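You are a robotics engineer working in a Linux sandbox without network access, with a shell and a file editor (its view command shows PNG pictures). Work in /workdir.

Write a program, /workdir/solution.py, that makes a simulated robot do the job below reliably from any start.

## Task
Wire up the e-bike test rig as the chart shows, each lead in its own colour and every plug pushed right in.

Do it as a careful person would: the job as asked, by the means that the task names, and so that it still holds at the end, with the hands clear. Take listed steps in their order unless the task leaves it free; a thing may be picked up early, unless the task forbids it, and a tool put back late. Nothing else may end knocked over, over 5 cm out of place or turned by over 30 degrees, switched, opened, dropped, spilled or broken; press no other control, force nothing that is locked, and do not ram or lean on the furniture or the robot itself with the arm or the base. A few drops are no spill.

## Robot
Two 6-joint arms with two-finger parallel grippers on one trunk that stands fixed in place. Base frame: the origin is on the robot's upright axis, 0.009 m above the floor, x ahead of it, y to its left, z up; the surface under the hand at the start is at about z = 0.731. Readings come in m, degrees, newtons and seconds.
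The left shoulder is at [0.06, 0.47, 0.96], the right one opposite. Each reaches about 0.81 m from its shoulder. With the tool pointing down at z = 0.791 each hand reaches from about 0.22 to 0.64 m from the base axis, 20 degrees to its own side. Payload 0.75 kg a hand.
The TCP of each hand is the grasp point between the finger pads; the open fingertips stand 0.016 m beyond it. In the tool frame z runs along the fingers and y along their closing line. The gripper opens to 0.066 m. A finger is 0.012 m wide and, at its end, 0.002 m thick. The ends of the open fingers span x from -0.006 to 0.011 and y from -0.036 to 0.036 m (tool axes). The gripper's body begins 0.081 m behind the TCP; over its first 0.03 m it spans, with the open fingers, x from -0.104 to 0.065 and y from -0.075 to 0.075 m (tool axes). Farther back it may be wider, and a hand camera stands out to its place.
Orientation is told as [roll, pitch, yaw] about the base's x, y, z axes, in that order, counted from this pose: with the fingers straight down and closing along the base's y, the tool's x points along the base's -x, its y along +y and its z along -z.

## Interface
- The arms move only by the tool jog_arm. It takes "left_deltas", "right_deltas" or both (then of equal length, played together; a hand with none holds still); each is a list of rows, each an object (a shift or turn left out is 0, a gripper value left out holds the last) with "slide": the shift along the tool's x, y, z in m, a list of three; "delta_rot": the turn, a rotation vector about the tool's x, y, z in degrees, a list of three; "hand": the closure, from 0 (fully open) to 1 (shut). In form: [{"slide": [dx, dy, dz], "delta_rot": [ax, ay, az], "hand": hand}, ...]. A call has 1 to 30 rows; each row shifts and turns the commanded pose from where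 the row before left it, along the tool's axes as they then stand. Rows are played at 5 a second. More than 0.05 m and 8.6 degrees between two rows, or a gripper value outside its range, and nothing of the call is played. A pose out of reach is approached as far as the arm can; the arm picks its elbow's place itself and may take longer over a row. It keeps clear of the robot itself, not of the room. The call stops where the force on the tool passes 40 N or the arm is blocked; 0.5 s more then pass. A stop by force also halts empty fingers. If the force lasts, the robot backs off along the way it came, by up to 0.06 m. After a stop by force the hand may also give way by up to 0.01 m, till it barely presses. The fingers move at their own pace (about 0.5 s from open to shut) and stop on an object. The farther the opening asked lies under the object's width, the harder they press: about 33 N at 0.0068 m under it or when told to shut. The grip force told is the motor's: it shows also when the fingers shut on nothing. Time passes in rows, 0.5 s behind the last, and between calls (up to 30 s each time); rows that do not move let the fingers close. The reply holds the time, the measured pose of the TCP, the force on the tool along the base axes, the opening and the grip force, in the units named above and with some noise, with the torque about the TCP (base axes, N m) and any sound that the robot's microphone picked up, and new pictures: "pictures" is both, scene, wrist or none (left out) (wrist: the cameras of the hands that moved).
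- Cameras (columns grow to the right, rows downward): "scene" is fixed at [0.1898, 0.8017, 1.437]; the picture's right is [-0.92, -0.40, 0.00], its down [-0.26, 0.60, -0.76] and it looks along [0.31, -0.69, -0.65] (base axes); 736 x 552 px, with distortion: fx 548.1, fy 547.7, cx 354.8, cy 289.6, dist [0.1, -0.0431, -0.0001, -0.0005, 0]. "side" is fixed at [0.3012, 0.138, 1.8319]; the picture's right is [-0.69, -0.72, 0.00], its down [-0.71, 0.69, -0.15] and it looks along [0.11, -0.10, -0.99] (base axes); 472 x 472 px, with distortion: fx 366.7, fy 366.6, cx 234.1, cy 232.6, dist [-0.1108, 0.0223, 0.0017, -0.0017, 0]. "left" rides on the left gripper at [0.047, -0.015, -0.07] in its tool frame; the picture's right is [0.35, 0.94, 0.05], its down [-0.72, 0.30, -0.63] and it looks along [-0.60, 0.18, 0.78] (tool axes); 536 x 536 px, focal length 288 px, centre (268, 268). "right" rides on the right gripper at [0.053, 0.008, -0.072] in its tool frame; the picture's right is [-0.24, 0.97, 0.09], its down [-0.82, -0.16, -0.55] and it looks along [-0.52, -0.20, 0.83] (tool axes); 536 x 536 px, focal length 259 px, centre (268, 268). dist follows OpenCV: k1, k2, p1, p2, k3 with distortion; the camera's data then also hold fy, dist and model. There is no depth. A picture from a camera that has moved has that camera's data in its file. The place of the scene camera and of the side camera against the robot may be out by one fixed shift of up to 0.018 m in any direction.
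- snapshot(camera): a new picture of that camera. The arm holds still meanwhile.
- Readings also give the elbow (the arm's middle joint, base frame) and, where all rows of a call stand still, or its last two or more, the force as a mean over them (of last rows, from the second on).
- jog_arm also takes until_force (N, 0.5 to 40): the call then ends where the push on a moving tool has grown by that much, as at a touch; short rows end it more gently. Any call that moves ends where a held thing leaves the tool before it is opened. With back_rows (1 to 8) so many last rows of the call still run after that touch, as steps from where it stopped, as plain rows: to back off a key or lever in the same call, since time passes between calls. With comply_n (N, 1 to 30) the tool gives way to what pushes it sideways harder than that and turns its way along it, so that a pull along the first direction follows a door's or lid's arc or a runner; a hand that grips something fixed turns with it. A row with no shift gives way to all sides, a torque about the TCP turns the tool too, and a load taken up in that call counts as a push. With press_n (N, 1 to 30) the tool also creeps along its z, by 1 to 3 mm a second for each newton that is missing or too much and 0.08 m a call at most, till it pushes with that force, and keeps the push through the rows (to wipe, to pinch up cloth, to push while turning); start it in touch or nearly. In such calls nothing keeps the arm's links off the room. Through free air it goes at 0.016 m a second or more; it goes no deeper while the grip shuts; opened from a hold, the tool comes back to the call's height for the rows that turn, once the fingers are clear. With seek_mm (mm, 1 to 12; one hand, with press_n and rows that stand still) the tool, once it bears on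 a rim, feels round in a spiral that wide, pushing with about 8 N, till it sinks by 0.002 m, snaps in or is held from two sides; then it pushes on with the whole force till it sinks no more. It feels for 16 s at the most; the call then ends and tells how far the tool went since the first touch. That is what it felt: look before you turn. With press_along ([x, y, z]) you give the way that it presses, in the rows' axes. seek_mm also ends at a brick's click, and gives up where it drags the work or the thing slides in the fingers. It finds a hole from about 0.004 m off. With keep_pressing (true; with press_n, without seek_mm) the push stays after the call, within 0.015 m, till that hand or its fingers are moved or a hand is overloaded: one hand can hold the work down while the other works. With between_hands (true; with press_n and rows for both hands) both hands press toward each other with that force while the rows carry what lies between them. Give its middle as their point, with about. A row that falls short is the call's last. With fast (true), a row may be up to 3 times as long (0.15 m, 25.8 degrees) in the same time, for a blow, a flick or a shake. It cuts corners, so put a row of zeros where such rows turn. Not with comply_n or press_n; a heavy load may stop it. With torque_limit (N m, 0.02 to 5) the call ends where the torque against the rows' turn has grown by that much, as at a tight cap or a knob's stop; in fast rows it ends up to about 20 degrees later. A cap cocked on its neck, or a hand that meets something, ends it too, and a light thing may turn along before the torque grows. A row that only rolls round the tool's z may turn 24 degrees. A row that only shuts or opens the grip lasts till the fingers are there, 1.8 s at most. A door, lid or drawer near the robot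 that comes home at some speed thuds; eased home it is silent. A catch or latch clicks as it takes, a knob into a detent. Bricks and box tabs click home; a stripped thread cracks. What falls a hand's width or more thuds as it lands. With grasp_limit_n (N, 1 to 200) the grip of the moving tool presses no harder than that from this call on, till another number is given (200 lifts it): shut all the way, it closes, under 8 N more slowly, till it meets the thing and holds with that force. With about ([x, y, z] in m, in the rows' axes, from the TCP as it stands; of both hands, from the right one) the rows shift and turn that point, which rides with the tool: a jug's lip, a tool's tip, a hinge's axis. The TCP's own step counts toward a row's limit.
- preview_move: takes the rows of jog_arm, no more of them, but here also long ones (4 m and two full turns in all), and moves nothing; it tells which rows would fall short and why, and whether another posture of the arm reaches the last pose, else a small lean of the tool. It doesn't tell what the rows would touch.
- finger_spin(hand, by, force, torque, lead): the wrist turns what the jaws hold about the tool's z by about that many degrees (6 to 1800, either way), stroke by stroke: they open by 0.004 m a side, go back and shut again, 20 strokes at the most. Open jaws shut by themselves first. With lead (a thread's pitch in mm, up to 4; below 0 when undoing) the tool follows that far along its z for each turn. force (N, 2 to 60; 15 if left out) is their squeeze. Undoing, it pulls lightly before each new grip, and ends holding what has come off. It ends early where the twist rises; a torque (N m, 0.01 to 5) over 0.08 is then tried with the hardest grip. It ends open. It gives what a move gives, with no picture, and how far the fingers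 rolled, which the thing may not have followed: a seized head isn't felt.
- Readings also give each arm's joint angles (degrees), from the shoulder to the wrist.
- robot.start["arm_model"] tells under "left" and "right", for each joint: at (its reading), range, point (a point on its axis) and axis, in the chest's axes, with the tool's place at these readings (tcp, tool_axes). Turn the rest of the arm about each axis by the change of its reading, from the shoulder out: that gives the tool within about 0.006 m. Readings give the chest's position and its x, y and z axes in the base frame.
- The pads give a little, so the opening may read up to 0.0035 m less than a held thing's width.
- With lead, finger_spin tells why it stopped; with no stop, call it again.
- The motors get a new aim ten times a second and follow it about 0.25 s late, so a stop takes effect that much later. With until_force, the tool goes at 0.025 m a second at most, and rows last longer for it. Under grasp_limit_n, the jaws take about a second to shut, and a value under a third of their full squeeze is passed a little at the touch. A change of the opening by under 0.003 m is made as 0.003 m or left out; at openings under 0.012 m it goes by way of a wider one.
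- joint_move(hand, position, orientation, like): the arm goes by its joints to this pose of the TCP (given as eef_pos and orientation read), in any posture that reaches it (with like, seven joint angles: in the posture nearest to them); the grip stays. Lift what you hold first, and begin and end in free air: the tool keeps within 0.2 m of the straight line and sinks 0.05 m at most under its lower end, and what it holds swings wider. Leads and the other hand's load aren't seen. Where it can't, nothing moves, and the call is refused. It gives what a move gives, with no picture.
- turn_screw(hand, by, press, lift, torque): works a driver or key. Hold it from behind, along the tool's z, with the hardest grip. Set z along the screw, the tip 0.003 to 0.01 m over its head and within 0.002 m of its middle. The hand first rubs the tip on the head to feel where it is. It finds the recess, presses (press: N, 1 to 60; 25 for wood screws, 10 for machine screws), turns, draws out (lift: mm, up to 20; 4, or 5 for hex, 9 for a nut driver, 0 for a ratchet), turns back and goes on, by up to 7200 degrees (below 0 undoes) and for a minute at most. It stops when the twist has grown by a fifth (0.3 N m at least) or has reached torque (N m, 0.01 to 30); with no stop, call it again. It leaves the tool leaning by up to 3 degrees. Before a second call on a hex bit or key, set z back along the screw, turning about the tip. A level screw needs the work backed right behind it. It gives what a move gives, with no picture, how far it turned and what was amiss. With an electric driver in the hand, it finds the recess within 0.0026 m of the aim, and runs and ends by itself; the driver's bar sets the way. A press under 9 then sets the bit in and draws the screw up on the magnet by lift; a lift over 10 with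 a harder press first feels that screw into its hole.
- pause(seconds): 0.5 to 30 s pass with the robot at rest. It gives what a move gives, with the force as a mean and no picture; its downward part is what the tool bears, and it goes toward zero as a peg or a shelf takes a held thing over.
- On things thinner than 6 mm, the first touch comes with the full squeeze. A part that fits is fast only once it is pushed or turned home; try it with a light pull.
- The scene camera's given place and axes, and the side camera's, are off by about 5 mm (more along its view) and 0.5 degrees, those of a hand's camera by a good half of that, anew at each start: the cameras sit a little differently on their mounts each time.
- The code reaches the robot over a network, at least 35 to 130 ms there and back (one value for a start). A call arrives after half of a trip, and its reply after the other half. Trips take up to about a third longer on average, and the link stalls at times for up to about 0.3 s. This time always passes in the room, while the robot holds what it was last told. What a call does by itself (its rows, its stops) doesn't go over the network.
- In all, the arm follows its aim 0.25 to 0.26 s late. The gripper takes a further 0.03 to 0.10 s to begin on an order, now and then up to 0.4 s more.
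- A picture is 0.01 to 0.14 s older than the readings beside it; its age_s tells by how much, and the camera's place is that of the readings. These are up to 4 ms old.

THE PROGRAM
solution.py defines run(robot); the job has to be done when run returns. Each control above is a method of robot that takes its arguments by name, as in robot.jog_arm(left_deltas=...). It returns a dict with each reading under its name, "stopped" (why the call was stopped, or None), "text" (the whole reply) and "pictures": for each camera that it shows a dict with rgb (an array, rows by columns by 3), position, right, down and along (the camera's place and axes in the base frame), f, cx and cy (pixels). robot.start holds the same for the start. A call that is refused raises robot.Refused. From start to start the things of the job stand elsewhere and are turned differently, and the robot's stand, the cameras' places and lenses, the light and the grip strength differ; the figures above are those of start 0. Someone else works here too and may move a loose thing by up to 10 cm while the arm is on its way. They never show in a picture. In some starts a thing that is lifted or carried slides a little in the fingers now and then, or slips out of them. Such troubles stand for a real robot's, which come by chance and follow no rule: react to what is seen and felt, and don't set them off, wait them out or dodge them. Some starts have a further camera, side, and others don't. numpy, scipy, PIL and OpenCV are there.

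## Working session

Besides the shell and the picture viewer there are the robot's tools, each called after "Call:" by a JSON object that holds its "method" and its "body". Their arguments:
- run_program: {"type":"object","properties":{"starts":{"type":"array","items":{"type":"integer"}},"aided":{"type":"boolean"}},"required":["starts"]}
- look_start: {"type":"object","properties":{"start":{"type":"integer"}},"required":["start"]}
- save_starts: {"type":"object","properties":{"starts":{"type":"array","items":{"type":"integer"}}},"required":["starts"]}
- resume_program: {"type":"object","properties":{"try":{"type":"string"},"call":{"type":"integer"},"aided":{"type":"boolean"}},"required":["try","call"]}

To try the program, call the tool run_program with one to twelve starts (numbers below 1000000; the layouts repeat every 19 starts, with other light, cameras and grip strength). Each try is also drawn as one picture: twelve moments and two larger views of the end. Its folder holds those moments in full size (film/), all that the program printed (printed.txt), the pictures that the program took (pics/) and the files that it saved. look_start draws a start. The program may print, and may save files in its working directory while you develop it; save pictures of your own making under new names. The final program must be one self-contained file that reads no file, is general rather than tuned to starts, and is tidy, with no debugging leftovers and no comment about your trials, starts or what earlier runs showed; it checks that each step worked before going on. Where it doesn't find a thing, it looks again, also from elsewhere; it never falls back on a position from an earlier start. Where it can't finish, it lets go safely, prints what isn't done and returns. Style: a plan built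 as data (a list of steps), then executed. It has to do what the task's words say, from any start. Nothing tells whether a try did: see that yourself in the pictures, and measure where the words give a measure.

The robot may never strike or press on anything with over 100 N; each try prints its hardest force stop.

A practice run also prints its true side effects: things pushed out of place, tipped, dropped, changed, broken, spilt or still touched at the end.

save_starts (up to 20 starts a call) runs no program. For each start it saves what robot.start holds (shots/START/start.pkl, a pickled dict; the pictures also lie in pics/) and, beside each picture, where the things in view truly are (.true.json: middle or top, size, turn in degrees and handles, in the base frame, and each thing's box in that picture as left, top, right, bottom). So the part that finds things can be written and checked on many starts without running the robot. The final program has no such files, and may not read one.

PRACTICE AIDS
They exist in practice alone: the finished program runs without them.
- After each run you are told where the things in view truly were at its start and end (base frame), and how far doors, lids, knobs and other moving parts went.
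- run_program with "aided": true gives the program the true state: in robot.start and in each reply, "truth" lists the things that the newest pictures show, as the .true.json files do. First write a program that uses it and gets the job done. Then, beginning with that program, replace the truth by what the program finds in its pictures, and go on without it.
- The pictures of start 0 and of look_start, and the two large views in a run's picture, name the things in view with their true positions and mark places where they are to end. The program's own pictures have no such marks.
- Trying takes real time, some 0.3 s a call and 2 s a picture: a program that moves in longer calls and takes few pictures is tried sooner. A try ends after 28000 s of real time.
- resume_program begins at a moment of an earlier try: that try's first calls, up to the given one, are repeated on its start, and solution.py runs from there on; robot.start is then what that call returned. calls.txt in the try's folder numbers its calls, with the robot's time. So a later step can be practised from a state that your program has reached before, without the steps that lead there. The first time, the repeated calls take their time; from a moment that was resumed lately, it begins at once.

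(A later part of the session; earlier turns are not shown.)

View /workdir/tmp/m1.jpg

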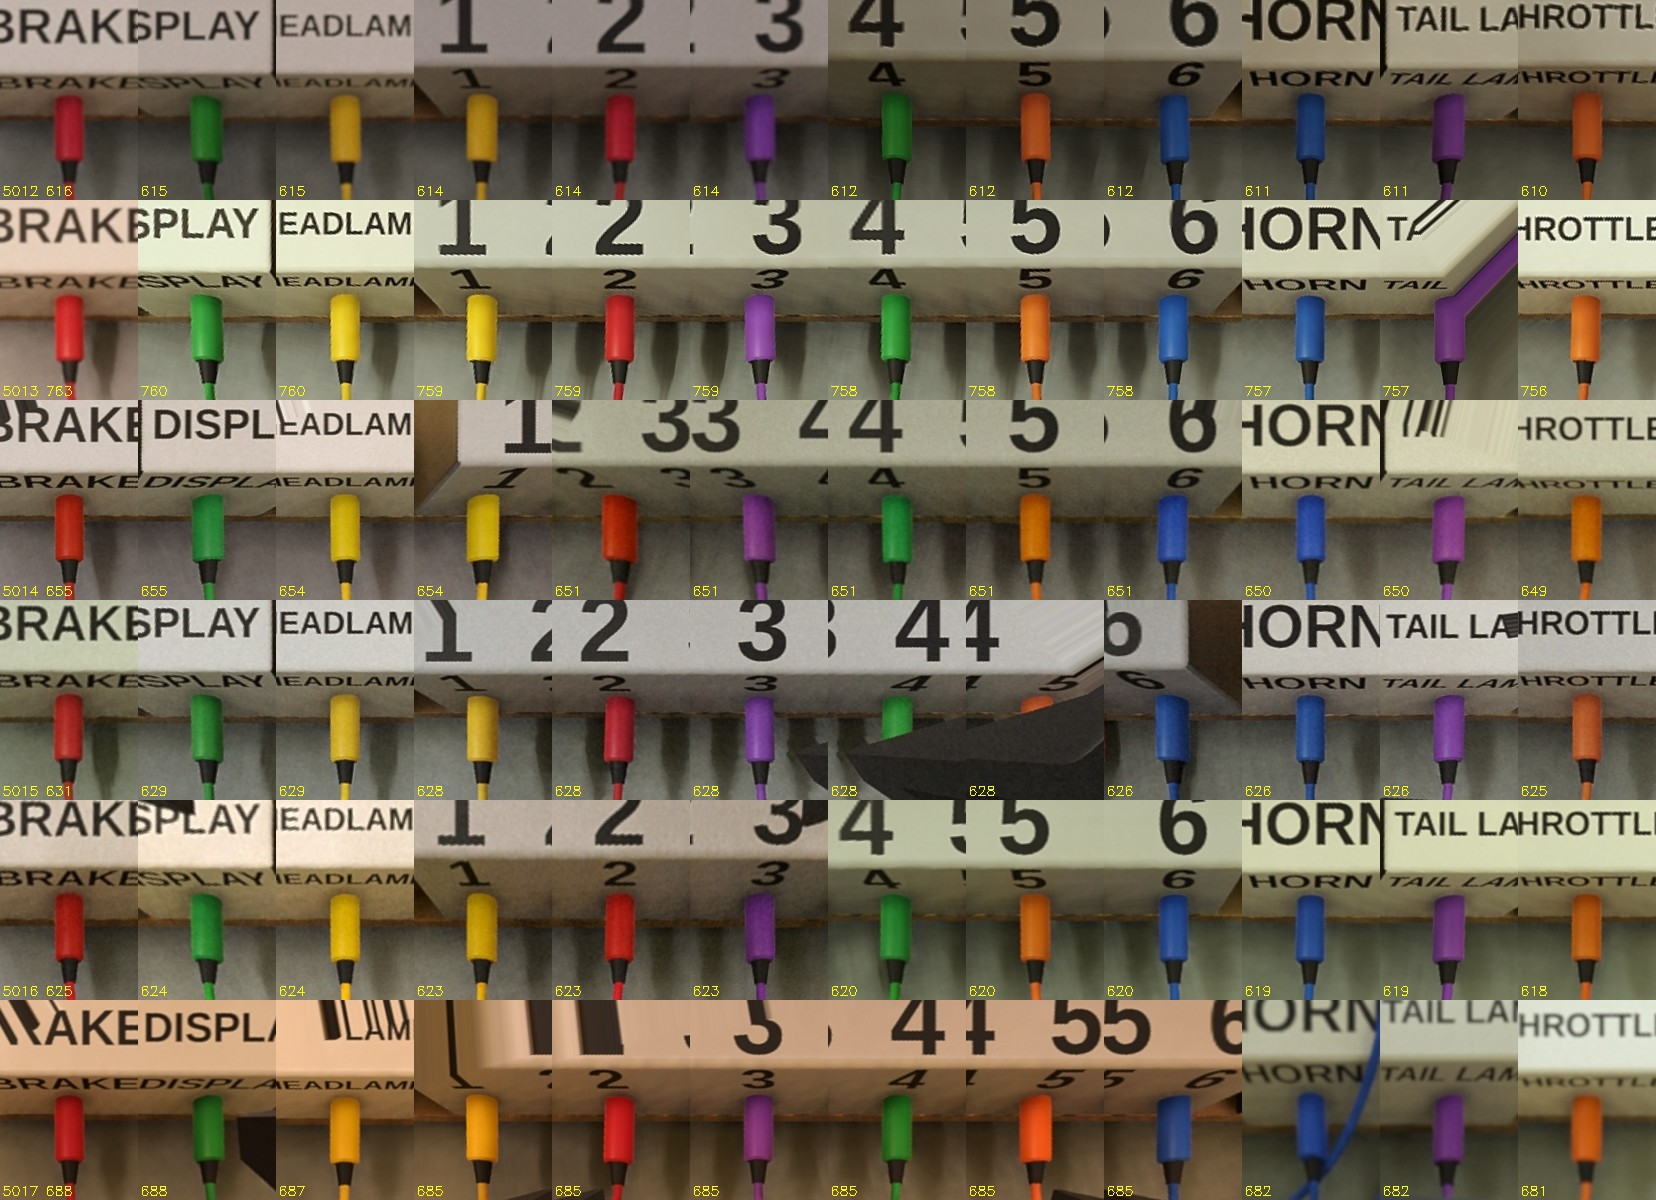

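View /workdir/tmp/m.jpg

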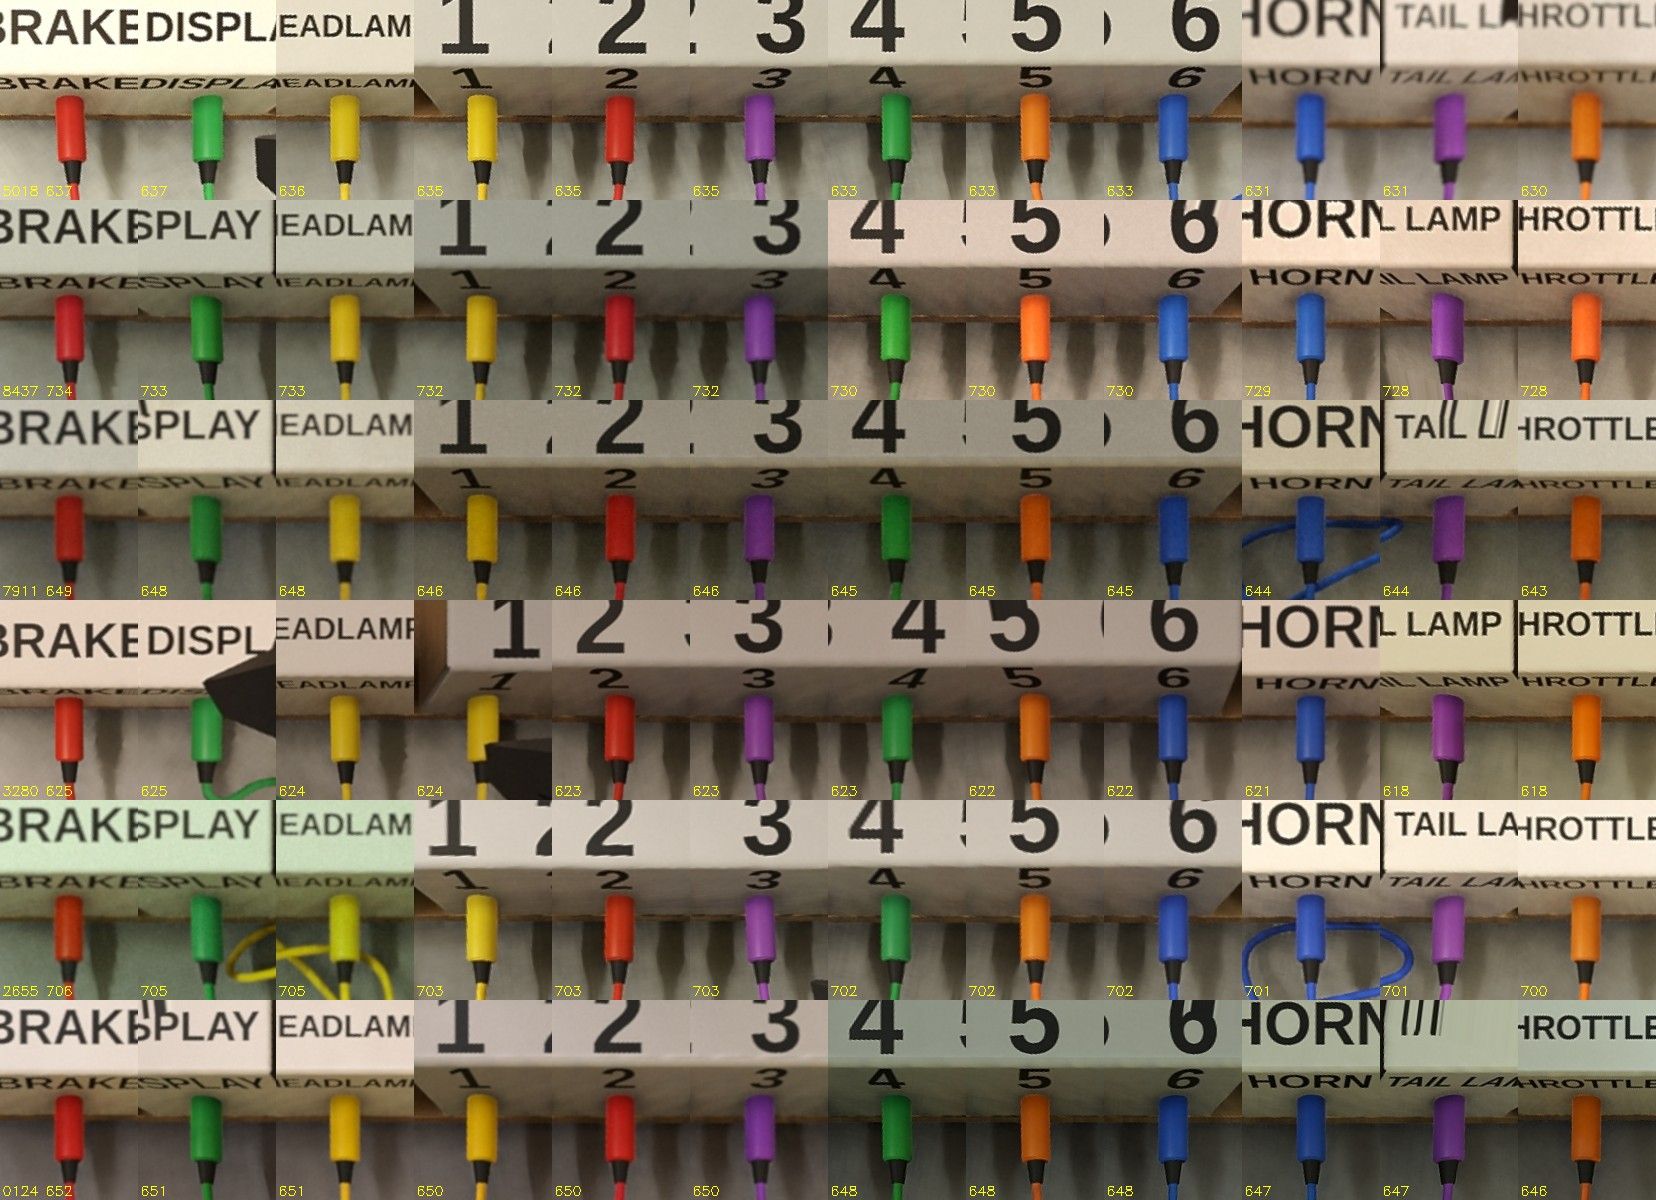

